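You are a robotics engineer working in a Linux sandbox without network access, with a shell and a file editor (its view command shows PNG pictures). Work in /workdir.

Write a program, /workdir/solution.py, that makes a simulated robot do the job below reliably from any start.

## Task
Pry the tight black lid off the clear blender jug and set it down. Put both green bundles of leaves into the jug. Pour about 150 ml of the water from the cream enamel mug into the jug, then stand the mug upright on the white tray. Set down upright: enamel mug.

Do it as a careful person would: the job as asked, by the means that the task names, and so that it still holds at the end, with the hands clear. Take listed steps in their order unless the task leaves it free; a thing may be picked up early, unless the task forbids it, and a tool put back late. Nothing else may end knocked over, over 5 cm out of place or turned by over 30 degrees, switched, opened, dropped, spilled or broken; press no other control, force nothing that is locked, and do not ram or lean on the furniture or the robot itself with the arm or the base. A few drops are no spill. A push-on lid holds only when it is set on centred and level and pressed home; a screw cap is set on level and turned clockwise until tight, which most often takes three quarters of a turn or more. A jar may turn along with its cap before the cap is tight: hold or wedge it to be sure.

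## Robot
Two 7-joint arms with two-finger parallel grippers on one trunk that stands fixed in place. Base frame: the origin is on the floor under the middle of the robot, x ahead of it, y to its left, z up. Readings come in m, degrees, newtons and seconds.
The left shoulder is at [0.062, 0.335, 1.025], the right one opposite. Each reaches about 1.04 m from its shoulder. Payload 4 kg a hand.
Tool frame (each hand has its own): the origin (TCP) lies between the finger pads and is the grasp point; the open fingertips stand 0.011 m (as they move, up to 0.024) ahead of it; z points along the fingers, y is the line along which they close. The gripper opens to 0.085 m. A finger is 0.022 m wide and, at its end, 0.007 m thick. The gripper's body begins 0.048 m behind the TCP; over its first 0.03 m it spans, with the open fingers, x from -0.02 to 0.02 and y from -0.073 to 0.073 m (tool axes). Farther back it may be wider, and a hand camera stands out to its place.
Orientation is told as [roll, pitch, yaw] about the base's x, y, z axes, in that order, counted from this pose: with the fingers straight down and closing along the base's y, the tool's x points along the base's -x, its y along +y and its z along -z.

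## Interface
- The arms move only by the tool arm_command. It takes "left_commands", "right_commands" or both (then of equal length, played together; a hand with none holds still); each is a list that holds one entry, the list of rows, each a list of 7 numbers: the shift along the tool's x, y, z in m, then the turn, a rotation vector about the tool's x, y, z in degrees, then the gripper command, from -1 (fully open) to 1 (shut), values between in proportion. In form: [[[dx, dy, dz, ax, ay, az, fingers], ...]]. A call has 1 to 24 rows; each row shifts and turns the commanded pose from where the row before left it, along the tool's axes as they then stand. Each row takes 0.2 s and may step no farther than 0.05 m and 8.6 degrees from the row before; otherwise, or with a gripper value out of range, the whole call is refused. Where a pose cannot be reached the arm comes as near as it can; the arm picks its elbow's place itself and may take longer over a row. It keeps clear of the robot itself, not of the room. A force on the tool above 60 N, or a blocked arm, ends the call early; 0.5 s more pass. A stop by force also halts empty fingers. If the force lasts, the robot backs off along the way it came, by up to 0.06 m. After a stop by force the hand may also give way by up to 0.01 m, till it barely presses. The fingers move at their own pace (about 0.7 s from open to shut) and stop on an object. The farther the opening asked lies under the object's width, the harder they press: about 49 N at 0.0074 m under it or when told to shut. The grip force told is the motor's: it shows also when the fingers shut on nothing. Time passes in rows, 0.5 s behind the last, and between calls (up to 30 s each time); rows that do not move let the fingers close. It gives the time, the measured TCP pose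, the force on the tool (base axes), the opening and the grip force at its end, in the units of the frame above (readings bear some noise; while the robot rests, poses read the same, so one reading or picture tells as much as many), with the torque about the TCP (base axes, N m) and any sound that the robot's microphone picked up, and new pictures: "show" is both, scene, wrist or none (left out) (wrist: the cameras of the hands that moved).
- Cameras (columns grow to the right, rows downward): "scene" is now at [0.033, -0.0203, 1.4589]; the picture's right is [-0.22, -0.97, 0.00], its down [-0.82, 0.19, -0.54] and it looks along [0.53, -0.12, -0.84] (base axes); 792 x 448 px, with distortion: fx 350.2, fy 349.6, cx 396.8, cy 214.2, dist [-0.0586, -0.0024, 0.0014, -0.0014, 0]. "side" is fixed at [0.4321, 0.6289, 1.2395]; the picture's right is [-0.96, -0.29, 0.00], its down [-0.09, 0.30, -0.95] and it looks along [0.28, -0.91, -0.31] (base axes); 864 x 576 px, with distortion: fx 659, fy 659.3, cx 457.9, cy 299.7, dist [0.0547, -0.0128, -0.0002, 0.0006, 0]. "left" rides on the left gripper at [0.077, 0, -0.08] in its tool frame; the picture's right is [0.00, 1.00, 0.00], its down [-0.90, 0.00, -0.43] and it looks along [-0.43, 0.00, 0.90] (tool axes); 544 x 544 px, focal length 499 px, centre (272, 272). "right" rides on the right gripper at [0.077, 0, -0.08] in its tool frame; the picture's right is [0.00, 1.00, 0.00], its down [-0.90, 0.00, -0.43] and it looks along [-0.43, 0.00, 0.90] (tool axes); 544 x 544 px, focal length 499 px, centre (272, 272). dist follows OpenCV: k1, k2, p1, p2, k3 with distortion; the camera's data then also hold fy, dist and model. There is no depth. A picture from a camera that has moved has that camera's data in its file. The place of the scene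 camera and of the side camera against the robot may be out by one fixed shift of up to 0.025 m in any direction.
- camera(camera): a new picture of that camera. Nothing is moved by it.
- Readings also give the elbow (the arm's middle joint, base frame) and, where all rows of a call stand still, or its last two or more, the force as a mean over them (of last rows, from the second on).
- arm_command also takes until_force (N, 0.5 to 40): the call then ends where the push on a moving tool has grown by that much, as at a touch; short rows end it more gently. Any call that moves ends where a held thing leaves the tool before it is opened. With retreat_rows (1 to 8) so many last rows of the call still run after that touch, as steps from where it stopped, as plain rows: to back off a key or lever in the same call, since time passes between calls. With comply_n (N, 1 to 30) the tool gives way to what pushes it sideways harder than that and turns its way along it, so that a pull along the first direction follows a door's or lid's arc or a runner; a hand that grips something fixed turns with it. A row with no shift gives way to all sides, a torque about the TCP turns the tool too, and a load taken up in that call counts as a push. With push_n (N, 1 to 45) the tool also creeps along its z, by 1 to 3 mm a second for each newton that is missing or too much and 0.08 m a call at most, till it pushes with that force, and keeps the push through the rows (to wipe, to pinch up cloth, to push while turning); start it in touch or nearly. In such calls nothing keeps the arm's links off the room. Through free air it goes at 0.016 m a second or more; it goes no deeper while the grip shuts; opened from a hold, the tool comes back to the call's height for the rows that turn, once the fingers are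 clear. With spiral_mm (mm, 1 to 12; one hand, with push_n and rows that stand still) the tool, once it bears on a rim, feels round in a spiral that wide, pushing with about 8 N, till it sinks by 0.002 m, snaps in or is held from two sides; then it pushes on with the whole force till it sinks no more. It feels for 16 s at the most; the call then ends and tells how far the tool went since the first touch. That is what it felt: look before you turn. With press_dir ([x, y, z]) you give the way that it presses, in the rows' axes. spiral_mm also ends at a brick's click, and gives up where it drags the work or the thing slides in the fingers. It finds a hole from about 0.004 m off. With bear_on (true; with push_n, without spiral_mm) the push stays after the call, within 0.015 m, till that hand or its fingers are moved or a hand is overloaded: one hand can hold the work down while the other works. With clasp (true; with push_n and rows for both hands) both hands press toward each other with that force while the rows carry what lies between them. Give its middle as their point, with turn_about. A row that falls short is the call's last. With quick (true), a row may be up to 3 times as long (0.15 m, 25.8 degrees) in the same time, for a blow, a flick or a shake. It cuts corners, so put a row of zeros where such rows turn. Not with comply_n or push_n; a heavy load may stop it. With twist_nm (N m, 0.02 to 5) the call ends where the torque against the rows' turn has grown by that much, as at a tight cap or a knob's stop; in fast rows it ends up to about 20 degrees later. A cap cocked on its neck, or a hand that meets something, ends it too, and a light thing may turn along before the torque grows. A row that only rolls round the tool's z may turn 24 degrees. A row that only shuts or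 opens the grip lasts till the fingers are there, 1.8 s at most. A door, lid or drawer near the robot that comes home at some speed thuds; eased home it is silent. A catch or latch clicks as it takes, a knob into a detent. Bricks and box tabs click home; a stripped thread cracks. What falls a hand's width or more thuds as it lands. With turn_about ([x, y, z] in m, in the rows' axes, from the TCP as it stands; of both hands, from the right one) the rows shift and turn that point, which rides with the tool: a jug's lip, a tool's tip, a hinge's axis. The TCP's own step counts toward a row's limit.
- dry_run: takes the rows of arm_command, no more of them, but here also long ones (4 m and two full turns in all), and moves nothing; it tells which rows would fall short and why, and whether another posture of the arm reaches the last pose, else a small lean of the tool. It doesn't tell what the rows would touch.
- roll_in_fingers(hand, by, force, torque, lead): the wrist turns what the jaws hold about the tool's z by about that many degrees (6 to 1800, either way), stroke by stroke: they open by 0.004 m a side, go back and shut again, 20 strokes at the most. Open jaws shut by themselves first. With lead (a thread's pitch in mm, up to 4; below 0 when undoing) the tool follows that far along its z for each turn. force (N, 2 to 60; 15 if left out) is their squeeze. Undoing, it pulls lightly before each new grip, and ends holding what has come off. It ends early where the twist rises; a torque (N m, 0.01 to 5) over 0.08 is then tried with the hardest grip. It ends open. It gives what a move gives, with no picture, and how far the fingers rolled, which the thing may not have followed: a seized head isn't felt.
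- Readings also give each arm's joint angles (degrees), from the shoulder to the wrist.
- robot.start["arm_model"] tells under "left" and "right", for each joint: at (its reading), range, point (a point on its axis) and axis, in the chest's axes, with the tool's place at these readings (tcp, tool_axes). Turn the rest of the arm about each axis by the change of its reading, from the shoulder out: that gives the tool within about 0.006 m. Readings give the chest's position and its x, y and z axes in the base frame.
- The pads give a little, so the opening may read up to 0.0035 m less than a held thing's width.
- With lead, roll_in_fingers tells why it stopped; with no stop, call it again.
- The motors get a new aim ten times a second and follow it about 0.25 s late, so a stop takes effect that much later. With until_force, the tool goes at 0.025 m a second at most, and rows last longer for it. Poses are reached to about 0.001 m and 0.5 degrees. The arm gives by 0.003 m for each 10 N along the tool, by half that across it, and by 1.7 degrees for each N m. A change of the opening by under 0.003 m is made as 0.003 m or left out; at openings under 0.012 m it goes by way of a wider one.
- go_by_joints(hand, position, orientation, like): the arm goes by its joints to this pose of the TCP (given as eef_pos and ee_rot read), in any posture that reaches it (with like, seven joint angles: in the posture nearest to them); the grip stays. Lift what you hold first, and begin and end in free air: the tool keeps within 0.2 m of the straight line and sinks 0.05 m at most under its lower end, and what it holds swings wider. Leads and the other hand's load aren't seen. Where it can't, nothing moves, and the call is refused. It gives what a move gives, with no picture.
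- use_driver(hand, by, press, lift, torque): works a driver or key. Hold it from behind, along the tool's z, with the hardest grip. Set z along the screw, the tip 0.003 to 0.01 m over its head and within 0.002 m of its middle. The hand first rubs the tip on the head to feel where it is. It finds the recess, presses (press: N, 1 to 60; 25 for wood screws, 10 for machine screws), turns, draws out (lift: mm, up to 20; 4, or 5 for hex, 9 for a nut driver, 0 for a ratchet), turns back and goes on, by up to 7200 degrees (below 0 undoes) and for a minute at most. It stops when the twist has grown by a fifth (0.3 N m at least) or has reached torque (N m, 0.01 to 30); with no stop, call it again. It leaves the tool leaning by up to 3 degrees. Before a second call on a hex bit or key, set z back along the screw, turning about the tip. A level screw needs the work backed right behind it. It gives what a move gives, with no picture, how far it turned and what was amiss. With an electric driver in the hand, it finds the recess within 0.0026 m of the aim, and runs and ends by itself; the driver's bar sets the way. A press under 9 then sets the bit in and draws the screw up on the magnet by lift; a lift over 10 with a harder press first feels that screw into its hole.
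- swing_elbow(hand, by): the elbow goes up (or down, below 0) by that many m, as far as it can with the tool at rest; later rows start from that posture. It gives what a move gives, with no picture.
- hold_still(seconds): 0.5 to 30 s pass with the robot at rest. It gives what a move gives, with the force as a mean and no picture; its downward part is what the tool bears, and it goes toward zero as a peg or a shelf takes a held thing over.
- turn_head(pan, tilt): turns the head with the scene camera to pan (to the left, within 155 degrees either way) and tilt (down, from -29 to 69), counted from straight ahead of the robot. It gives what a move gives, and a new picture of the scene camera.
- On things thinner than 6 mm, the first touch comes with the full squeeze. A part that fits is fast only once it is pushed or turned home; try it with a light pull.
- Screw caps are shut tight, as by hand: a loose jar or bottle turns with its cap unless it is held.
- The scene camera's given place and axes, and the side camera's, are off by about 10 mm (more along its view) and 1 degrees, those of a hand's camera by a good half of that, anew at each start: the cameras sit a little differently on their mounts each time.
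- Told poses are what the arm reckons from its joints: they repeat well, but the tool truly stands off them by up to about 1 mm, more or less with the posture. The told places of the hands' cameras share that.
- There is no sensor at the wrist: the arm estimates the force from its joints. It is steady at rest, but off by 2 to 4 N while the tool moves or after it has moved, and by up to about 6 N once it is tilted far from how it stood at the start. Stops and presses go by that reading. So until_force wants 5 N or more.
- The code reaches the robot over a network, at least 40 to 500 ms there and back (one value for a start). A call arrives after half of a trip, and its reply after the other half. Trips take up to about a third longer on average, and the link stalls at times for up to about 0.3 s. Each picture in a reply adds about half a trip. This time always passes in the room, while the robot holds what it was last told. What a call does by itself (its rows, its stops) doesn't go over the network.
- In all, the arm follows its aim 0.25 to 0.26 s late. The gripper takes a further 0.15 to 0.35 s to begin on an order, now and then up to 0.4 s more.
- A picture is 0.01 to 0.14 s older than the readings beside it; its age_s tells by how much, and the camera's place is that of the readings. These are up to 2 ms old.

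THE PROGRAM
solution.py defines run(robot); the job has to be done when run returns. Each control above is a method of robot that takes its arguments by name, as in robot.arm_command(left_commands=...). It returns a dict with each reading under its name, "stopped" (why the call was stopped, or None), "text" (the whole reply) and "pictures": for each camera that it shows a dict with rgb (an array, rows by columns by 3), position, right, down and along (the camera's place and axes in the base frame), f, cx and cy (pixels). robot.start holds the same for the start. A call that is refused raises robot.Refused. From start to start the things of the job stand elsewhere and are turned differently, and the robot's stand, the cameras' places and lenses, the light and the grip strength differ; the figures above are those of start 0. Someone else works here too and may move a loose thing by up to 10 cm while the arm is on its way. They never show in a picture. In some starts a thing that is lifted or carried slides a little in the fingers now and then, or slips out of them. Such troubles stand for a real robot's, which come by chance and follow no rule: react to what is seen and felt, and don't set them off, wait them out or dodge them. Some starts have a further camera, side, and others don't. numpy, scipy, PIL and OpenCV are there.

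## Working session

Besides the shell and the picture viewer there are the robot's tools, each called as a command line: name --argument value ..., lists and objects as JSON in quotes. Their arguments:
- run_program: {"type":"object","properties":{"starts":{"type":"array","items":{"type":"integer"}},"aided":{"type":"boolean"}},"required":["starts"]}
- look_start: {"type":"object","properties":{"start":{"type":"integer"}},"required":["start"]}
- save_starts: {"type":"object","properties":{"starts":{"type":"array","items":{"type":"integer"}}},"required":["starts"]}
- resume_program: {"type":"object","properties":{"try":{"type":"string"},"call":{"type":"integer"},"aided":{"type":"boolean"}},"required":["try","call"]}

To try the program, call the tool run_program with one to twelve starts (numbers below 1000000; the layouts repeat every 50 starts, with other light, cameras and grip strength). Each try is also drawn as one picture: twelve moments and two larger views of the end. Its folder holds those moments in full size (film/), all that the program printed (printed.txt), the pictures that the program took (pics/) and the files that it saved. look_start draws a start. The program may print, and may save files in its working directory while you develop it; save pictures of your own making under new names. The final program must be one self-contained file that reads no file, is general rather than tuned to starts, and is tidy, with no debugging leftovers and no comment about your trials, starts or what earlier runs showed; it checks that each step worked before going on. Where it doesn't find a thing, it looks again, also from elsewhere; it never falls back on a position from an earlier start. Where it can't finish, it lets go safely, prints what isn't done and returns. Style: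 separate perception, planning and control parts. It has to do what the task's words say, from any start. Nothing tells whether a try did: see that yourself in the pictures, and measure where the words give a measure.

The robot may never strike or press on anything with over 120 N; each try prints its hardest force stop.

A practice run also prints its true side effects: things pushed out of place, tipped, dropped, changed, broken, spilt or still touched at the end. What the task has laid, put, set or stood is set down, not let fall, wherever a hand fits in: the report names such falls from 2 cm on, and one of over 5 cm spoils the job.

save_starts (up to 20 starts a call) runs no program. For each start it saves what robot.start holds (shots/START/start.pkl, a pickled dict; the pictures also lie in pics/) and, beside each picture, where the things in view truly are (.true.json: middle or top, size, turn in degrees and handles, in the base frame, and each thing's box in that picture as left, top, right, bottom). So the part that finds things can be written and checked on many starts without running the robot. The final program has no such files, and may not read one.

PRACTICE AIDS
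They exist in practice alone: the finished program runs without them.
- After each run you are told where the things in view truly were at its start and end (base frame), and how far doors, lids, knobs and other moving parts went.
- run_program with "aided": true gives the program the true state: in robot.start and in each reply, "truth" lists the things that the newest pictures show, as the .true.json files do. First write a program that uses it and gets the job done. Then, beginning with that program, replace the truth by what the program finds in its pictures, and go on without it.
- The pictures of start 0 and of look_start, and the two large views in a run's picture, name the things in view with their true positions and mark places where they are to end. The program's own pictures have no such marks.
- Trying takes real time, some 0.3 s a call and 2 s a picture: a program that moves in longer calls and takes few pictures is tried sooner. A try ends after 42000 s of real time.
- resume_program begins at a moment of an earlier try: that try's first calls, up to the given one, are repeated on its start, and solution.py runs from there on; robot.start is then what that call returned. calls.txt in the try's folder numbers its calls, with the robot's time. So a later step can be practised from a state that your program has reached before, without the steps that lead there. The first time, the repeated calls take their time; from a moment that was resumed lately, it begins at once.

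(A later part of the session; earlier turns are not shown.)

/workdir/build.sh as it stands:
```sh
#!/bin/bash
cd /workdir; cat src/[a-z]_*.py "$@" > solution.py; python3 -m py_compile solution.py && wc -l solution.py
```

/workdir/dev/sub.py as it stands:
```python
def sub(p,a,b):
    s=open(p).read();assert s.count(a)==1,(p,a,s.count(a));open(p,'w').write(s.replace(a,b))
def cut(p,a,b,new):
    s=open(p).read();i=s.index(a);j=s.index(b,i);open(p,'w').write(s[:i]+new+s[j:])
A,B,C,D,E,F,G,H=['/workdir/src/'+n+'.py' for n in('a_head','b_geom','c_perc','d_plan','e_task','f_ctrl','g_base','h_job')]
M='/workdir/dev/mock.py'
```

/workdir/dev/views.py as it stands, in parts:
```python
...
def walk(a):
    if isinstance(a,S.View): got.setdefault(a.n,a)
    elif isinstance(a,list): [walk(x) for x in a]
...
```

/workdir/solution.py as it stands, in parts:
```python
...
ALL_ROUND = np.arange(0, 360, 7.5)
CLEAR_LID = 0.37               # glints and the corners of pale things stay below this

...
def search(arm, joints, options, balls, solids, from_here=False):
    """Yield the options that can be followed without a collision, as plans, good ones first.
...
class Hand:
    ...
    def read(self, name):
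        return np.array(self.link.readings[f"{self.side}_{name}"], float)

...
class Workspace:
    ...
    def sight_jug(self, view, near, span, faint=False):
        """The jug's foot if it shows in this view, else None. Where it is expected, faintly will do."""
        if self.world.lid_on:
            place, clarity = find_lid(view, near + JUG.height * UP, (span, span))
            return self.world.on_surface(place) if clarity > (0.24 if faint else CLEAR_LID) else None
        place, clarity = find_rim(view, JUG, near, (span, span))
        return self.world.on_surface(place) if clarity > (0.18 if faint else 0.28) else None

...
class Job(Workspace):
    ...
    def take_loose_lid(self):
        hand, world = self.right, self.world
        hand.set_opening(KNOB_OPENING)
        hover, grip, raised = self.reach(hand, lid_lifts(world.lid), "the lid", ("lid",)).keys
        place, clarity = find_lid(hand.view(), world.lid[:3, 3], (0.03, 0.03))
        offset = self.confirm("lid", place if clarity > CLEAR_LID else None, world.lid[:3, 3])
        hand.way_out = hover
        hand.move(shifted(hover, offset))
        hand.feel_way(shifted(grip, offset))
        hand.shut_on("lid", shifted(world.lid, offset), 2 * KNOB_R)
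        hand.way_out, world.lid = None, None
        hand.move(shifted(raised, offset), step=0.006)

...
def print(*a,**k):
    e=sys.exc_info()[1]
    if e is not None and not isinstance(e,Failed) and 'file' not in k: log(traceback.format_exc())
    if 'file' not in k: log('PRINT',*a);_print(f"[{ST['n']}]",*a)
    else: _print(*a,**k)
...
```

```bash
cd /workdir; cat src/f_ctrl.py; sed -n 1,200p src/e_task.py
```

```text
# ======================================================================================
# Control
# ======================================================================================
SOFT_SQUEEZE, LEAST_SQUEEZE, SLACK_SQUEEZE = 12.0, 7.0, 5.0      # newtons, on a bundle
SOFT_STIFFNESS = 2700.0        # newtons for each metre that the jaws are told to close on it


class Link:
    """The robot's calls, its newest readings and the sounds that it has heard."""

    def __init__(self, robot):
        self.robot, self.readings, self.sounds = robot, robot.start, []

    def call(self, name, **arguments):
        try:
            reply = getattr(self.robot, name)(**arguments)
        except self.robot.Refused as refusal:
            raise Refused(f"{name} was refused: {refusal}") from None
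        if "left_eef_pos" in reply:
            self.readings = reply
        if reply.get("heard"):
            self.sounds.append(str(reply["heard"]))
        return reply

    def heard(self, sound):
        return any(sound in heard for heard in self.sounds)

    def wait(self, seconds):
        self.call("hold_still", seconds=seconds)


class Hand:
    """One arm with its gripper and camera. It keeps track of the commanded pose, its aim."""

    LEVEL_DOWN = np.diag([-1.0, 1.0, -1.0])        # the tool's axes at roll = pitch = yaw = 0

    def __init__(self, link, side):
        self.link, self.side = link, side
        self.arm = Arm(link.readings["arm_model"][side], np.array(link.readings["chest position"]))
        self.aim, self.opening = self.pose, FULL_OPENING
        self.mount_error = np.eye(4)
        self.load, self.held = None, None          # what it holds, and that thing's pose in the tool
        self.origin = None                         # the tool's pose when it took that thing
        self.way_out = None                        # where to draw back to from among the things
        self.bound_for = self.pose                 # the end of its latest route through free air

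    def read(self, name):
        return np.array(self.link.readings[f"{self.side}_{name}"], float)

    @property
    def pose(self):
        axes = Rotation.from_euler("xyz", self.read("ee_rot"), degrees=True).as_matrix()
        return make_pose(self.read("eef_pos"), axes @ self.LEVEL_DOWN)

    @property
    def joints(self):
        return self.read("joint angles")

    @property
    def gap(self):
        return float(self.read("finger_gap"))

    @property
    def squeeze(self):
        return float(self.read("grip_force"))

    @property
    def grips_something(self):
        return self.squeeze > 0.8 and self.gap > 0.002

    def take(self, load, pose):
        self.load, self.held, self.origin = load, np.linalg.inv(self.pose) @ pose, self.pose

    def picture(self):
        return self.link.call("camera", camera=self.side)["pictures"][self.side]

    def view(self):
        return View(self.picture(), self.mount_error)

    def send(self, steps, openings, **options):
        """Play rows of a step and an opening. Returns whether a touch that was asked for ended them."""
        fingers = np.clip(1 - 2 * np.broadcast_to(openings, len(steps)) / FULL_OPENING, -1, 1)
        rows = np.column_stack([steps, fingers]).tolist()
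        reply = self.link.call("arm_command", **{f"{self.side}_commands": [rows]}, **options)
        stop = reply["stopped"]
        short = any("out of reach" in key for key in reply)
        if stop or short:
            self.aim = self.pose
        if stop and "left the tool" in stop:
            raise Slipped("it slipped out of the fingers")
        if short or (stop and "as was asked" not in stop):
            raise Failed(stop or f"the {self.side} arm fell short of a pose")
        return bool(stop)

    def move(self, *keys, step=0.03, turn_step=6.0, **options):
        """Go straight from key pose to key pose; step and turn_step, per row, set the pace."""
        poses = densify(np.array([self.aim, *keys]), step, turn_step)
        changes = np.linalg.inv(poses[:-1]) @ poses[1:]
        steps = np.column_stack([changes[:, :3, 3],
                                 Rotation.from_matrix(changes[:, :3, :3]).as_rotvec(degrees=True)])
        for index in range(0, len(steps), 24):
            self.aim = poses[min(index + 24, len(steps))]
            if self.send(steps[index:index + 24], self.opening, **options):
                return True
        return False

    def settle(self, pose):
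        """In free air, take out what the tool stands off this pose."""
        distance, angle = separation(self.pose, pose)
        if distance > 0.0012 or angle > 0.8:
            self.aim = self.pose
            self.move(pose, step=0.01, turn_step=3)
        self.aim = pose

    def set_opening(self, *openings):
        self.opening = openings[-1]
        self.send(np.zeros((len(openings), 6)), openings)

    def go_by_joints(self, route, pose):
        """Follow a route of postures to a pose."""
        self.bound_for = pose
        for joints in route[1:-1]:
            self.hop(joints, self.arm.forward(joints)[2])
        self.hop(route[-1], pose)

    def hop(self, joints, pose):
        """Go to a posture; the way is halved while it is long or bent, or the robot refuses it."""
        way = np.linspace(self.joints, joints, 9)
        tools, swing = self.arm.forward(way)[2], np.abs(way[-1] - way[0]).max()
        if swing < 90 and tools[:, 2, 3].min() > tools[[0, -1], 2, 3].min() - 0.03:
            angles = Rotation.from_matrix(pose[:3, :3] @ self.LEVEL_DOWN).as_euler("xyz", degrees=True)
            try:
                stop = self.link.call("go_by_joints", hand=self.side, position=pose[:3, 3].tolist(),
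                                      orientation=angles.tolist(), like=joints.tolist())["stopped"]
            except Refused:
                if swing < 20:
                    return self.move(pose)
            else:
                self.aim = self.pose if stop else pose
                if stop:
                    raise (Slipped if "left the tool" in stop else Failed)(stop)
                return
        self.hop(way[4], tools[4])
        self.hop(joints, pose)

    def feel_way(self, *keys):
        """Move among the things; a touch ends the step."""
        if self.move(*keys, step=0.005, turn_step=2, until_force=9):
            raise Failed(f"the {self.side} hand touched something on its way")

    def shut_on(self, load, pose, width, press=0.012):
        self.set_opening(max(width - press, 0))
        if abs(self.gap - width) > 0.007 or self.squeeze < 10:
            raise Failed(f"the fingers did not close on the {load}")
        self.take(load, pose)

    def close_gently(self, opening, narrowest):
        """Close on a soft thing just firmly enough to carry it.

        Jaws that creep up on it may jerk and crush it, so too light a grip is opened and made anew."""
        clear = self.opening
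        while opening > narrowest:
            with suppress(Slipped):
                self.set_opening(opening)
            if self.squeeze > LEAST_SQUEEZE:
                return
            opening -= (SOFT_SQUEEZE - self.squeeze) / SOFT_STIFFNESS
            with suppress(Slipped):
                self.set_opening(clear)
        raise Failed("the fingers closed on nothing")

    def tighten(self):
        """Take up a soft grip that has eased, by the jaws' least step."""
        while self.squeeze < SLACK_SQUEEZE:
            if not self.grips_something:
                raise Slipped("it is not between the fingers")
            self.set_opening(self.opening - 0.0031)

    def pull_toward(self, pose, limit):
        """Pull on what is held until it gives, or ease off at this force; whether it gave."""
        self.link.sounds.clear()
        seated, resting = self.aim, self.read("ft_force")[2]
        for stage in densify(np.array([seated, pose]), 0.003, 1.5)[1:]:
            self.move(stage, step=0.0015, turn_step=0.75)
            pull = resting - self.read("ft_force")[2]
            if self.link.heard("pop") or (self.pose[2, 3] > seated[2, 3] + 0.02 and pull < 6):
                return True
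            if pull > limit:
                break
        self.move(seated, step=0.003, turn_step=1.5)
        return False

    def lower_to_touch(self, drop):
        """Lower a held thing until it rests; it is expected to after this drop."""
        level = self.aim[2, 3] - drop
        if drop > 0.008:
            self.move(shifted(self.aim, (0.006 - drop) * UP), step=0.004, until_force=6)
        for _ in range(4):
            before = self.aim[2, 3]
            if not self.move(shifted(self.aim, -0.03 * UP), step=0.0014, until_force=5):
                break
            if self.aim[2, 3] < level + 0.002 or self.aim[2, 3] > before - 0.002:
                return
        raise Failed("nothing was felt under the held thing")

    def set_down(self, pose):
        """Lower a held thing to where it rests, a little under this pose of the tool or above it."""
        self.move(shifted(pose, 0.02 * UP), step=0.012)
        self.lower_to_touch(0.02 + PLACING_GAP)

    def let_go(self, opening):
        self.load, self.held = None, None
        with suppress(Slipped):
            self.set_opening(min(opening, FULL_OPENING))

    def draw_back(self):
        way_out, self.way_out = self.way_out, None
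        if way_out is not None:
            self.move(way_out, step=0.012, turn_step=3)


# ======================================================================================
# Planning: the world's model, grips and paths
# ======================================================================================

BODY = [Box.between([-0.25, -0.5, 0], [0.25, 0.5, 0.77]),
        Rod(np.array([-0.03, 0, 0.7]), np.array([-0.03, 0, 1.5]), 0.09)]
KNOB_OPENING, HANDLE_OPENING, BUNDLE_OPENING, RIM_OPENING = 0.062, 0.042, 0.055, 0.02
BUNDLE_GRIP = 0.024            # from the bundle's middle to the grip
CARRY_Z = COUNTER_Z + 0.09     # the lid and the mug are carried across at least this high
PLACING_GAP = 0.012            # a way for setting a thing down ends this far over its place
LIP_PAST_AXIS = 0.011          # so that what runs back along the mug's wall drips into the jug too
STEEPEST_POUR = 85.0
POUR_LAG = 3.0                 # water stands a little over the lip before it runs


def handle_solids(vessel, pose):
    return [Rod(*transform(pose, np.array(bar)), vessel.bar_r) for bar in vessel.bars]


def wall_solid(vessel, pose):
    half = vessel.wall / 2
    profile = np.array([(vessel.foot_r, 0), (vessel.rim_r, vessel.height)]) + (-half, pose[2, 3] - half)
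    return Lathe(pose[:2, 3], Rod(*profile, half))


def core_solid(vessel, pose):
    return Rod(*transform(pose, np.outer([0.04, vessel.height - 0.045], UP)), vessel.foot_r)


def lid_solids(pose):
    z = pose[2, 3]
    return [Lathe(pose[:2, 3], Rod(np.array([0, z + 0.005]), np.array([LID_R - 0.005, z + 0.003]), 0.005)),
            Rod(*transform(pose, np.outer([0.012, 0.022], UP)), KNOB_R)]


def bundle_solid(pose):
    ends = np.outer([-1, 1], [BUNDLE_LENGTH / 2 - 0.022, 0, 0])
    return Rod(*transform(pose, ends), BUNDLE_R - 0.003)


def ring_of_balls(radius, z, size, count):
    centres = circle(radius - size, z, np.arange(count) * 360 / count)
    return np.column_stack([centres, np.full(count, size)])


def vessel_balls(vessel):
    levels = np.linspace(0.008, vessel.height - 0.008, round(vessel.height / 0.035) + 1)
    radii = np.interp(levels, [0, vessel.height], [vessel.foot_r, vessel.rim_r]) + 0.001
    rings = [ring_of_balls(radius, z, min(z, vessel.height - z, 0.025), 14 if z in levels[[0, -1]] else 7)
             for radius, z in zip(radii, levels)]
    handle = [(*point, vessel.bar_r + 0.001) for bar in vessel.bars for point in np.linspace(*bar, 4)[1:]]
    return np.vstack([*rings, handle])


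JUG_BALLS, MUG_BALLS = vessel_balls(JUG), vessel_balls(MUG)
LID_BALLS = np.vstack([ring_of_balls(LID_R + 0.002, 0.008, 0.008, 20), ring_of_balls(0.035, 0.012, 0.012, 5)])
BUNDLE_BALLS = np.array([(x, 0, 0, BUNDLE_R) for x in np.linspace(-0.056, 0.056, 6)])


@dataclass
class World:
    """What is known of the room, and the poses of the things that no hand holds."""
    front: float = 0.5
    oven_side: float = -0.44
    surveyed: bool = False
    tray: np.ndarray = None
    box: np.ndarray = None
    jug: np.ndarray = None
    mug: np.ndarray = None
    lid: np.ndarray = None     # once it lies apart from the jug
    lid_on: bool = True
    bundles: list = field(default_factory=list)
    leaves: np.ndarray = field(default_factory=lambda: np.zeros((0, 3)))     # in the jug's frame

    @property
    def seated_lid(self):
        return shifted(self.jug, JUG.height * UP)

    @property
    def low_leaves(self):
        return self.leaves[self.leaves[:, 2] < LONE_BUNDLE_TOP]

    def solids(self, *without):
        return [solid for name, solids in self.parts().items() if not name.startswith(without)
                for solid in solids]

    def parts(self):
        front, side, wall = self.front, self.oven_side, self.front + COUNTER_DEPTH
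        parts = {
            "counter": [Box.between([front, -2, 0], [2, 2, COUNTER_Z]),
                        Box.between([front - 0.045, -2, 0], [2, 2, COUNTER_Z - 0.04])],
            "wall": [Box.between([wall - 0.022, -2, 0], [2, 2, 3]),
                     Box.between([wall - 0.06, side, 0], [2, side + 0.3, 0.95])],
            "oven": [Box.between([front + OVEN_FRONT, -2, 0], [2, side, 1.26]),
                     Box.between([front + 0.03, -2, 1.1], [2, side - 0.02, 1.17])]}
        if not self.surveyed:
            parts["unknown"] = [Box.between([front, -2, 0], [2, 2, 0.99])]
        if self.tray is not None:
            corners = transform(self.tray, np.array([(1, 1, 0), (1, -1, 0), (-1, -1, 0), (-1, 1, 0)])
                                * [*TRAY_HALF - 0.004, 0] + 0.008 * UP)
            parts["tray"] = [Box(self.tray, np.array([*TRAY_HALF, 0]))] + [
                Rod(corners[index - 1], corners[index], 0.004) for index in range(4)]
        if self.box is not None:
            parts["box"] = [Box(self.box, np.array([*BOX_HALF, BOX_TOP_Z - COUNTER_Z]))]
        for name, vessel, pose in (("jug", JUG, self.jug), ("mug", MUG, self.mug)):
            if pose is not None:
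                parts[f"{name} wall"] = [wall_solid(vessel, pose)]
                parts[f"{name} inside"] = [core_solid(vessel, pose)]
                parts[f"{name} handle"] = handle_solids(vessel, pose)
        if self.jug is not None and self.lid_on:
            parts["jug lid"] = lid_solids(self.seated_lid)
        if self.jug is not None and len(self.low_leaves):
            leaves = self.low_leaves if self.bundles else self.leaves
            parts["jug leaves"] = [Cloud(transform(self.jug, leaves), 0.003)]
        if self.lid is not None:
            parts["lid"] = lid_solids(self.lid)
        parts["bundles"] = [bundle_solid(pose) for pose in self.bundles]
        return parts

    def inside_tray(self, points):
        """How far points lie within the tray's outline; below zero outside it."""
        return -Box(self.tray, np.array([*TRAY_HALF, 1])).distance(np.atleast_2d(points))

    def on_surface(self, point):
        return at_height(point, TRAY_FLOOR_Z if self.inside_tray(at_height(point, 1)) > 0 else COUNTER_Z)

    def settled(self, pose):
        """A pose as it would be if the thing stood on the surface under it."""
        return standing_pose(self.on_surface(pose[:3, 3]), azimuth_of(pose[:3, 0]))

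    def level_spots(self, radius):
        """Points where a foot of this radius stands wholly on the counter or on the tray."""
        spots = grid(self.front + np.arange(radius + 0.02, COUNTER_DEPTH - radius - 0.04, 0.015),
                     np.arange(self.oven_side + radius + 0.02, 0.4, 0.015), [COUNTER_Z])
        inside = self.inside_tray(spots)
        spots[inside > 0, 2] = TRAY_FLOOR_Z
        cords = ((spots[:, 0] + radius > self.front + COUNTER_DEPTH - 0.11)
                 & (spots[:, 1] - radius < self.oven_side + 0.25))
        return spots[((inside > radius + 0.025) | (inside < -radius - 0.012)) & ~cords]

    def room_for(self, balls, poses, *without):
        """Clearance of a thing at each of the poses from all but what it stands on."""
        return clearance_along(poses[:, None], balls, self.solids("counter", "tray", *without))


def grip_at(point, axes, width, depth):
    """The tool's pose that has the point between its pads, depth behind the fingertips."""
    return make_pose(point - (fingertip_reach(width) - depth) * axes[:, 2], axes)


def approach(grips, distance):
    """Options that come along the fingers to each of the grips."""
    return [replace(grip, keys=[backed_off(grip.keys[0], distance), *grip.keys]) for grip in grips]


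def look_options(target, distances, dips, azimuth=None):
    """Poses that put the target in the middle of the hand's picture; the first values are best."""
    options = []
    for distance, dip, toward in itertools.product(distances, dips, range(-90, 91, 15)):
        axes = tool_axes(toward, dip - CAMERA_DIP + 4)
        eye = target - distance * heading(toward, dip)
        cost = abs(dip - dips[0]) / 30 + 5 * abs(distance - distances[0])
        options.append(Option([make_pose(eye - axes @ CAMERA_PLACE, axes)],
                              cost + (0 if azimuth is None else abs(toward - azimuth) / 60)))
    return options


def knob_grips(lid):
    grips = []
    for azimuth, dip in itertools.product(range(-120, 121, 15), (62, 75, 88, 50, 40)):
        depth = (0.015 - 0.011 * np.cos(np.radians(dip))) / np.sin(np.radians(dip))
        pose = grip_at(lid[:3, 3] + (LID_PLATE + 0.018) * UP, tool_axes(azimuth, dip), 2 * KNOB_R, depth)
        grips.append(Option([pose], max(62 - dip, 0) / 40))
    return grips


def lid_lifts(lid):
    """Take the lid by its knob and raise it."""
    return [replace(grip, keys=[*grip.keys, shifted(grip.keys[1], 0.05 * UP)])
            for grip in approach(knob_grips(lid), 0.07)]


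def lid_pries(lid):
    """Take the lid by its knob and lever it up about its edge on either side of the fingers.

    The edge that rises is best toward the jug's handle, where the jug is held down."""
    options = []
    for option, side in itertools.product(approach(knob_grips(lid), 0.07), (1, -1)):
        hover, grip = option.keys
        across = side * grip[:3, 1]
        tipping, pivot = turn(np.cross(across, UP), 12), lid[:3, 3] - LID_R * across
        levered = make_pose(pivot + tipping @ (grip[:3, 3] - pivot) + 0.014 * UP, tipping @ grip[:3, :3])
        options.append(Option([hover, grip, levered, shifted(levered, 0.02 * UP)],
                              option.cost + 0.5 * (1 - across @ lid[:3, 0])))
    return options


def handle_grips(jug):
```

```bash
cd /workdir; sed -n 201,486p src/e_task.py
```

```text
    grips, inward = [], azimuth_of(jug[:3, 0]) + 180
    for swing, dip, z in itertools.product(range(-90, 91, 15), (20, 35, 10), (0.09, 0.11)):
        bar = transform(jug, np.array([(JUG.handle_r, 0, z)]))[0]
        pose = grip_at(bar, tool_axes(inward + swing, dip), 2 * JUG.bar_r, 0.015)
        grips.append(Option([pose], (swing / 90) ** 2 + abs(dip - 20) / 50 + 5 * (z - 0.09)))
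    return grips


def rim_grips(jug):
    """Pinches on the jug's wall from above, leaning as the wall does."""
    grips, lean = [], np.degrees(np.arctan2(JUG.rim_r - JUG.foot_r, JUG.height))
    for azimuth, side, dip in itertools.product(range(-135, 136, 15), (-90, 90), (85, 70, 58, 46)):
        outward = heading(azimuth + side)
        axes = turn(np.cross(UP, outward), lean) @ tool_axes(azimuth, dip)
        point = jug[:3, 3] + (JUG.rim_r - 0.002) * outward + (JUG.height - 0.008) * UP
        grips.append(Option([grip_at(point, axes, JUG.wall, 0.012)], (85 - dip) / 80))
    return grips


def mug_grips(mug):
    """Grips across the mug's body, as deep as the palm allows, reached from the side.

    The wall has eight flats; held askew of them, the mug turns in the fingers."""
    grips = []
    for offset, dip in itertools.product(np.arange(0, 360, 7.5), (15, 30, 45, 60, 75)):
        azimuth, askew = wrap(azimuth_of(mug[:3, 0]) + offset), abs(offset % 45 - 22.5)
        if not -120 <= azimuth <= 90:
            continue
        palm = 0.0475 if dip < 30 else 0.0455
        under_rim = (palm - MUG.rim_r * np.cos(np.radians(dip))) / np.sin(np.radians(dip))
        pose = grip_at(mug[:3, 3] + (MUG.height - under_rim) * UP, tool_axes(azimuth, dip), 0.079, 0.010)
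        for slope in {dip, 15}:
            hover = shifted(pose, -0.085 * heading(azimuth, slope))
            grips.append(Option([hover, pose], ((dip - 15) / 35) ** 2 + (slope - 15) / 100 + min(askew / 19, 0.8)))
    return grips


def middle_of(bundles):
    """The middle of the first bundle and of any that lies beside it; None if there are none."""
    close = [pose[:3, 3] for pose in bundles if distance_2d(pose[:3, 3], bundles[0][:3, 3]) < 0.12]
    return np.mean(close, axis=0) if close else None


def bundle_grips(bundle):
    """Grips across a bundle, a little off its middle, with the camera on either side.

    Each option's detail is the bundle's pose in the tool's frame, with x to its longer end."""
    grips, fingertips = [], hand_balls(2 * BUNDLE_R)
    fingertips = fingertips[fingertips[:, 2] > 0]
    for end, flip, roll, dip in itertools.product((0, 180), (0, 180), (0, -10, 10, -20, 20, -30, 30),
                                                  (60, 45, 75, 90, 33)):
        azimuth = azimuth_of(bundle[:3, 0]) + end
        rolled = turn(heading(azimuth), roll)
        pose = grip_at(bundle[:3, 3] - BUNDLE_GRIP * heading(azimuth),
                       rolled @ tool_axes(azimuth, dip) @ turn(UP, flip), 2 * BUNDLE_R, 0.017)
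        lowest = (transform(pose, fingertips[:, :3])[:, 2] - fingertips[:, 3]).min()
        too_low = max(bundle[2, 3] - BUNDLE_R + 0.003 - lowest, 0)
        pose = shifted(pose, too_low / rolled[2, 2] * rolled[:, 2])
        held = np.linalg.inv(pose) @ make_pose(bundle[:3, 3], rolled @ turn(UP, azimuth))
        hover = shifted(backed_off(pose, 0.045), 0.05 * rolled[:, 2])
        grips.append(Option([hover, pose, shifted(hover, 0.04 * UP)], (roll / 20) ** 2 + abs(dip - 52) / 60, held))
    return grips


def fitting_grips(world, bundle):
    """Those grips whose fingers miss the other bundle; the detail is (bundle, held pose)."""
    grips = bundle_grips(bundle)
    room = clearance_along(densify(np.array([grip.keys[:2] for grip in grips]), 0.012, 8),
                           hand_balls(BUNDLE_OPENING),
                           [bundle_solid(pose) for pose in world.bundles if pose is not bundle])
    return [Option(grip.keys, grip.cost + 0.7 * shortfall(gap, 0.006), (bundle, grip.detail))
            for grip, gap in zip(grips, room) if gap > -0.006]


def free_side(world):
    """The direction from the jug's axis to where the leaves in it leave the most room."""
    azimuths, depths = np.arange(0, 360, 10), np.linspace(0, 0.06, 4)
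    spots = circle(0.025, JUG.height - depths[:, None], azimuths)
    room = cKDTree(world.low_leaves).query(spots)[0].sum(axis=0)
    return world.jug[:3, :3] @ heading(azimuths[np.argmax(room)])


def insertion_options(world, held):
    """Ways to lower a held bundle into the jug, longer end first.

    It is leant on the wall: the first on the far one, the second across from the first."""
    options, side = [], free_side(world) if len(world.low_leaves) else None
    for azimuth, top_z in itertools.product(range(-120, 121, 15), np.arange(0.01, 0.11, 0.008)):
        outward, entry, lean = (heading(azimuth), 0.012, 7) if side is None else (side, 0.02, 3)
        hanging = np.column_stack([-UP, heading(azimuth - 90), -heading(azimuth)])
        mouth = make_pose(world.jug[:3, 3] + JUG.height * UP, turn(np.cross(UP, outward), lean) @ hanging)
        above = shifted(mouth, entry * outward + (BUNDLE_LENGTH / 2 + 0.02) * UP)
        deep = shifted(mouth, 0.022 * outward + (top_z - BUNDLE_LENGTH / 2) * UP)
        options.append(Option([pose @ np.linalg.inv(held) for pose in (above, deep)], 25 * top_z))
    return options


def jug_paths(world, target):
    """Low ways for the jug to a target, as (cost, key poses), that keep clear of the rest.

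    A thing that the jug all but touches at either end may be passed as closely as that."""
    source, solids = world.jug, world.solids("jug", "counter", "tray")
    change = wrap(azimuth_of(target[:3, 0]) - azimuth_of(source[:3, 0]))
    grace = [max(0.002 - clearance_along(np.array([source, target]), JUG_BALLS, [solid]), 0)
             for solid in solids]
    paths = []
    for lift, share, aside in itertools.product((0.008, 0.024, 0.06), (0.5, 0, 1), (0, 0.05)):
        z = max(source[2, 3], target[2, 3]) + lift
        middle = at_height(source[:3, 3] + target[:3, 3], 2 * z) / 2 + [0, aside, 0]
        keys = [make_pose(at_height(source[:3, 3], z), source[:3, :3]),
                make_pose(middle, turn(UP, share * change) @ source[:3, :3]),
                make_pose(at_height(target[:3, 3], z), target[:3, :3])]
        way = densify(np.array(keys), 0.015, 8)
        room = min(clearance_along(way, JUG_BALLS, world.parts()["tray"]) - 0.003,
                   *(clearance_along(way, JUG_BALLS, [solid]) + extra for solid, extra in zip(solids, grace)))
        if room > 0:
            paths.append((10 * lift + 6 * aside + shortfall(room, 0.01) + 0.1 * (share != 0.5),
                          [source, *keys, target]))
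    return sorted(paths, key=lambda path: path[0])[:2]


def carry_options(world, grips, opening, target):
    """Take the jug by one of the grips, carry it to the target, and draw back.

    If need be, the fingers may brush leaves that stand out of it."""
    grips = approach(grips, 0.07)
    ways, fingers = densify(np.array([grip.keys for grip in grips]), 0.008, 8), hand_balls(opening)
    room = clearance_along(ways, fingers, world.solids("jug wall", "jug inside", "jug lid", "jug leaves"))
    brushing = shortfall(clearance_along(ways, fingers, world.parts().get("jug leaves", [])), 0.008)
    options = []
    for (cost, path), index in itertools.product(jug_paths(world, target),
                                                 np.flatnonzero((room > 0) & (brushing < 2.2))):
        hover, grip = grips[index].keys
        keys = [pose @ np.linalg.inv(world.jug) @ grip for pose in path]
        options.append(Option([hover, *keys, backed_off(keys[-1], 0.07)],
                              cost + grips[index].cost + 2 * (shortfall(room[index], 0.01) + brushing[index]),
                              target))
    return options


def near_home(home):
    """Poses that count as the jug's own place, the nearest first."""
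    return [make_pose(home[:3, 3] + offset, turn(UP, change) @ home[:3, :3])
            for offset in ([0, 0.004, 0], [-0.008, 0.015, 0]) for change in (0, -15, 15)]


def roomy_places(world, places):
    """Yield those of the places, given as (cost, pose), that have room for the jug and lie well apart."""
    poses = np.array([pose for _, pose in places]).reshape(-1, 4, 4)
    room = world.room_for(JUG_BALLS, poses, "jug")
    chosen = []
    for index in np.argsort(np.array([cost for cost, _ in places]) + shortfall(room, 0.05)):
        apart = (distance + angle / 700 for distance, angle in (separation(poses[index], pose) for pose in chosen))
        if (room[index] > 0.01 or np.allclose(poses[index], world.jug)) and all(gap > 0.04 for gap in apart):
            chosen.append(poses[index])
            yield poses[index]


def work_places(world, shoulder):
    """Poses for the jug within easy reach of this shoulder, the likeliest first."""
    here, yaw = world.jug[:3, 3], azimuth_of(world.jug[:3, 0])
    places = []
    for spot, change in itertools.product([here, *world.level_spots(JUG.foot_r)[::2]], range(-120, 121, 20)):
        reach, travel = distance_2d(spot, shoulder), distance_2d(spot, here)
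        facing = wrap(yaw + change - azimuth_of(shoulder - spot))
        if reach < 0.9 and abs(facing) < 110 and travel < 0.45:
            places.append((8 * max(reach - 0.78, 0) + (facing / 75) ** 2 + (change / 110) ** 2 + 2 * travel
                           + 0.8 * (spot[2] > here[2]) + 0.7 * bool(travel or change),
                           standing_pose(spot, yaw + change)))
    return roomy_places(world, places)


def stopovers(world, home):
    """Poses on the jug's way home where it can be set down and gripped anew, the likeliest first."""
    here, yaw = world.jug[:3, 3], azimuth_of(world.jug[:3, 0])
    change = wrap(azimuth_of(home[:3, 0]) - yaw)
    return roomy_places(world, [
        (2 * (distance_2d(spot, here) + distance_2d(spot, home[:3, 3])) + 2 * np.hypot(*spot[:2])
         + 0.3 * (spot[2] > COUNTER_Z) + 0.3 * abs(share - 0.5), standing_pose(spot, yaw + share * change))
        for spot, share in itertools.product(world.level_spots(JUG.foot_r)[::2], (0.5, 1, 0))])


def placing_options(start, held, places, turns):
    """Carry a thing upright to just over one of the places, given as (cost, point).

    The last key is where the hand draws back to."""
    thing, options = start @ held, []
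    raised = make_pose(at_height(thing[:3, 3], max(thing[2, 3], CARRY_Z)), thing[:3, :3])
    for (cost, point), change in itertools.product(places, turns):
        over = standing_pose(at_height(point, raised[2, 3]), azimuth_of(thing[:3, 0]) + change)
        low = make_pose(point + PLACING_GAP * UP, over[:3, :3])
        keys = [pose @ np.linalg.inv(held) for pose in (raised, over, low)]
        options.append(Option([start, *keys, backed_off(keys[-1], 0.07)], cost + abs(change) / 150, point))
    return options


def off_the_way(world, home, spots):
    """How far spots are from the ground that the jug covers, now and on its way home."""
    return Rod(world.jug[:3, 3], home[:3, 3] + 1e-6, JUG.rim_r).distance(spots)


def lid_places(world, home):
    """Free spots for the lid, out of the jug's way, and off the tray if possible."""
    spots = world.level_spots(LID_R - 0.01)
    room = world.room_for(LID_BALLS, np.array([make_pose(spot) for spot in spots]), "lid")
    way = off_the_way(world, home, spots) - LID_R
    cost = (shortfall(room, 0.04) + 2 * shortfall(way, 0.05) + 2 * (spots[:, 2] > COUNTER_Z)
            + 2 * np.linalg.norm(spots - world.jug[:3, 3], axis=1)
            + 3 * np.clip(spots[:, 1] - world.jug[1, 3], 0, 1))
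    return [(cost[index], spots[index]) for index in np.argsort(cost) if min(room[index], way[index]) > 0.008]


def lies_well(world, home):
    """Whether the lid lies on one of the free spots."""
    return any(np.linalg.norm(spot - world.lid[:3, 3]) < 0.012 for _, spot in lid_places(world, home))


def mug_places(world, home):
    """Spots on the tray: well inside it, well over the counter and out of the jug's way first."""
    spots = world.level_spots(MUG.rim_r)
    spots = spots[spots[:, 2] > COUNTER_Z]
    cost = (2 * shortfall(world.inside_tray(spots), 0.1) + 2 * shortfall(spots[:, 0] - world.front, 0.14)
            + 3 * shortfall(off_the_way(world, home, spots), 0.16) + 0.5 * np.abs(spots[:, 1] - 0.3))
    return list(zip(cost, spots))


def water_kept(tilt):
    """Millilitres that the mug can hold at this tilt."""
    from_lip = (np.arange(200) + 0.5) * MUG_BORE / 100
    depth = np.clip(MUG.height - MUG_FLOOR - from_lip * np.tan(np.radians(tilt)), 0, None)
    return 1e6 * np.sum(depth * 2 * np.sqrt(from_lip * (2 * MUG_BORE - from_lip))) * MUG_BORE / 100


def tilt_keeping(millilitres):
    millilitres = np.clip(millilitres, water_kept(STEEPEST_POUR), water_kept(0))
    return brentq(lambda tilt: water_kept(tilt) - millilitres, 0, STEEPEST_POUR)


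@dataclass
class Pour:
    """Tipping the mug toward an azimuth, with its lip kept close over a point of the jug's mouth."""
    point: np.ndarray
    azimuth: float
    mug_yaw: float
    held: np.ndarray

    def tool_pose(self, tilt):
        toward = heading(self.azimuth)
        tipping = turn(np.cross(UP, toward), tilt)
        drop = min(MUG.height * np.cos(np.radians(tilt)), 0.04 / np.tan(np.radians(max(tilt, 1))))
        foot = self.point + drop * UP - tipping @ (MUG.rim_r * toward + MUG.height * UP)
        return make_pose(foot, tipping @ turn(UP, self.mug_yaw)) @ np.linalg.inv(self.held)


def pour_spot(world, azimuth):
    """(cost, point) for the lip in the jug's mouth, when pouring toward this azimuth.

    Leaves that stand out of the jug lead water astray, most of all those under the mug."""
    leaves = transform(world.jug, world.leaves[world.leaves[:, 2] > JUG.height + 0.004])
    mouth, toward, spots = world.jug[:3, 3] + JUG.height * UP, heading(azimuth), []
    for aside in (0, 0.012, -0.012):
        point = mouth + LIP_PAST_AXIS * toward + aside * heading(azimuth + 90)
        stream = Rod(*(at_height(point + reach * toward, 0) for reach in (-0.04, 0.008)), 0)
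        room = stream.distance(leaves * [1, 1, 0]).min(initial=1)
        spots.append((2.5 * shortfall(room, 0.015) + 20 * abs(aside), point))
    return min(spots, key=lambda spot: spot[0])


def pour_options(world, start, held, tilt):
    """Carry the mug from the tool's pose start to over the jug, tip it by tilt and right it.

    The water best runs over the lip well away from the fingers."""
    mug, options = start @ held, []
    handle = azimuth_of(mug[:3, 0]) - azimuth_of(np.cross(UP, start[:3, 1]))
    for azimuth, lip in itertools.product(range(-105, 31, 15), (0, 25, -25, 45, -45, 65, -65, 90, -90)):
        if abs(wrap(lip - handle)) < 50:
            continue
        cost, spot = pour_spot(world, azimuth + lip)
        spot = spot + 0.01 * (lip / 90) ** 2 * heading(azimuth)
        for height in (0.004, 0.012, 0.02, 0.03, 0.04, 0.052, 0.07):
            pour = Pour(spot + height * UP, azimuth + lip, azimuth + handle, held)
            keys = [pour.tool_pose(angle) for angle in (0, 25, 50, max(tilt, 51))]
            raised = make_pose(at_height(start[:3, 3], max(start[2, 3], keys[0][2, 3])), start[:3, :3])
            options.append(Option([start, raised, *keys, keys[1], keys[0]],
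                                  cost + 30 * height + (lip / 90) ** 2, pour))
    return options
```

```bash
cd /workdir; rm -rf dev/src_ctx11; cp -r src dev/src_ctx11; python3 - <<'EOF'
import sys; sys.path.insert(0,'dev')
from sub import *
sub(C, 'CLEAR_LID = 0.37               # glints and the corners of pale things stay below this',
       'CLEAR_LID, FAINT_LID = 0.37, 0.24      # the clarity needed in a search, and where the lid is expected')
sub(G, '(0.24 if faint else CLEAR_LID)', '(FAINT_LID if faint else CLEAR_LID)')
sub(H, 'place if clarity > CLEAR_LID else None', 'place if clarity > FAINT_LID else None')
EOF
./build.sh; python3 -m pyflakes solution.py 2>&1 | head; python3 - <<'EOF'
import ast,re,collections
src=open('/workdir/solution.py').read()
t=ast.parse(src)
names=[]
for n in ast.walk(t):
    if isinstance(n,(ast.FunctionDef,ast.ClassDef)): names.append(n.name)
for n in t.body:
    if isinstance(n,ast.Assign):
        for x in ast.walk(n.targets[0]):
            if isinstance(x,ast.Name): names.append(x.id)
    if isinstance(n,(ast.Import,ast.ImportFrom)):
        names+= [a.asname or a.name for a in n.names]
for n in sorted(set(names)):
    if len(re.findall(r'\b'+re.escape(n)+r'\b',src))<2: print('unused',n)
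print(max(map(len,src.splitlines())))
print([l for l in src.splitlines() if re.search(r'truth|open\(|pickle|debug|start \d|TODO|trial[^s]',l)])
EOF
grep -n '#' solution.py | grep -v '# ==' | cut -c1-160
```

```text
2445 solution.py
python3.13: No module named pyflakes
unused run
119
["    background; the water is bluish. A trial is the lip's shift, the mug's swing between the fingers,", '    trial = np.flatnonzero(arm.slack(starts) > (-90 if from_here else 6))', '    trial = trial[np.argsort(cost[trial] + 1.5 * shortfall(arm.slack(starts[trial]), 30) ** 2)[:500]]', '    if not len(trial):', '    postures, miss = arm.track(starts[trial], paths[owner[trial]])', '    total = cost[trial] + 1.5 * (shortfall(slack, 30) ** 2 + shortfall(room, 0.06) ** 2', '            option = options[owner[trial[index]]]']
20:# Dimensions
30:    handle_r: float            # from the axis to the middle of the handle's upright bar
31:    handle_z: tuple            # heights of the handle's lower and upper bar
45:JUG_FLOOR = 0.022              # with the blades
52:LONE_BUNDLE_TOP = JUG_FLOOR + BUNDLE_LENGTH    # as high as a single bundle can stand in the jug
55:OVEN_FRONT, OVEN_BACK = 0.08, 0.44             # behind the counter's front edge
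60:PAD_CORNERS = ((-0.007, 0.0), (0.009, 0.0))    # (x, z from the tip) of its innermost and top points
87:# Geometry
185:# Perception
377:CLEAR_LID, FAINT_LID = 0.37, 0.24      # the clarity needed in a search, and where the lid is expected
615:# Planning: solids, the arm's model and path search
711:    HAND = 0.309               # from the wrist to the TCP
713:    LEVER = 0.3                # metres that count as much as one radian
924:# Planning: the world's model, grips and paths
930:BUNDLE_GRIP = 0.024            # from the bundle's middle to the grip
931:CARRY_Z = COUNTER_Z + 0.09     # the lid and the mug are carried across at least this high
932:PLACING_GAP = 0.012            # a way for setting a thing down ends this far over its place
933:LIP_PAST_AXIS = 0.011          # so that what runs back along the mug's wall drips into the jug too
935:POUR_LAG = 3.0                 # water stands a little over the lip before it runs
992:    lid: np.ndarray = None     # once it lies apart from the jug
995:    leaves: np.ndarray = field(default_factory=lambda: np.zeros((0, 3)))     # in the jug's frame
1409:# Control
1411:SOFT_SQUEEZE, LEAST_SQUEEZE, SLACK_SQUEEZE = 12.0, 7.0, 5.0      # newtons, on a bundle
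1412:SOFT_STIFFNESS = 2700.0        # newtons for each metre that the jaws are told to close on it
1442:    LEVEL_DOWN = np.diag([-1.0, 1.0, -1.0])        # the tool's axes at roll = pitch = yaw = 0
1449:        self.load, self.held = None, None          # what it holds, and that thing's pose in the tool
1450:        self.origin = None                         # the tool's pose when it took that thing
1451:        self.way_out = None                        # where to draw back to from among the things
1452:        self.bound_for = self.pose                 # the end of its latest route through free air
1637:        self.setbacks = []             # where the hands had gone when the present step failed
1638:        self.watch = None              # a hand with its camera on the jug, its pose and what it saw
1640:    # ---- going places ----
1720:    # ---- finding things ----
1948:# The job
1956:        self.moved_from = None         # where the jug stood, once the robot has moved it
1957:        self.loaded = 0                # bundles in the jug
1988:    # ---- moving the jug ----
2080:    # ---- the lid ----
2164:    # ---- the bundles ----
2241:    # ---- the water ----
2373:    # ---- when something goes wrong ----
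```

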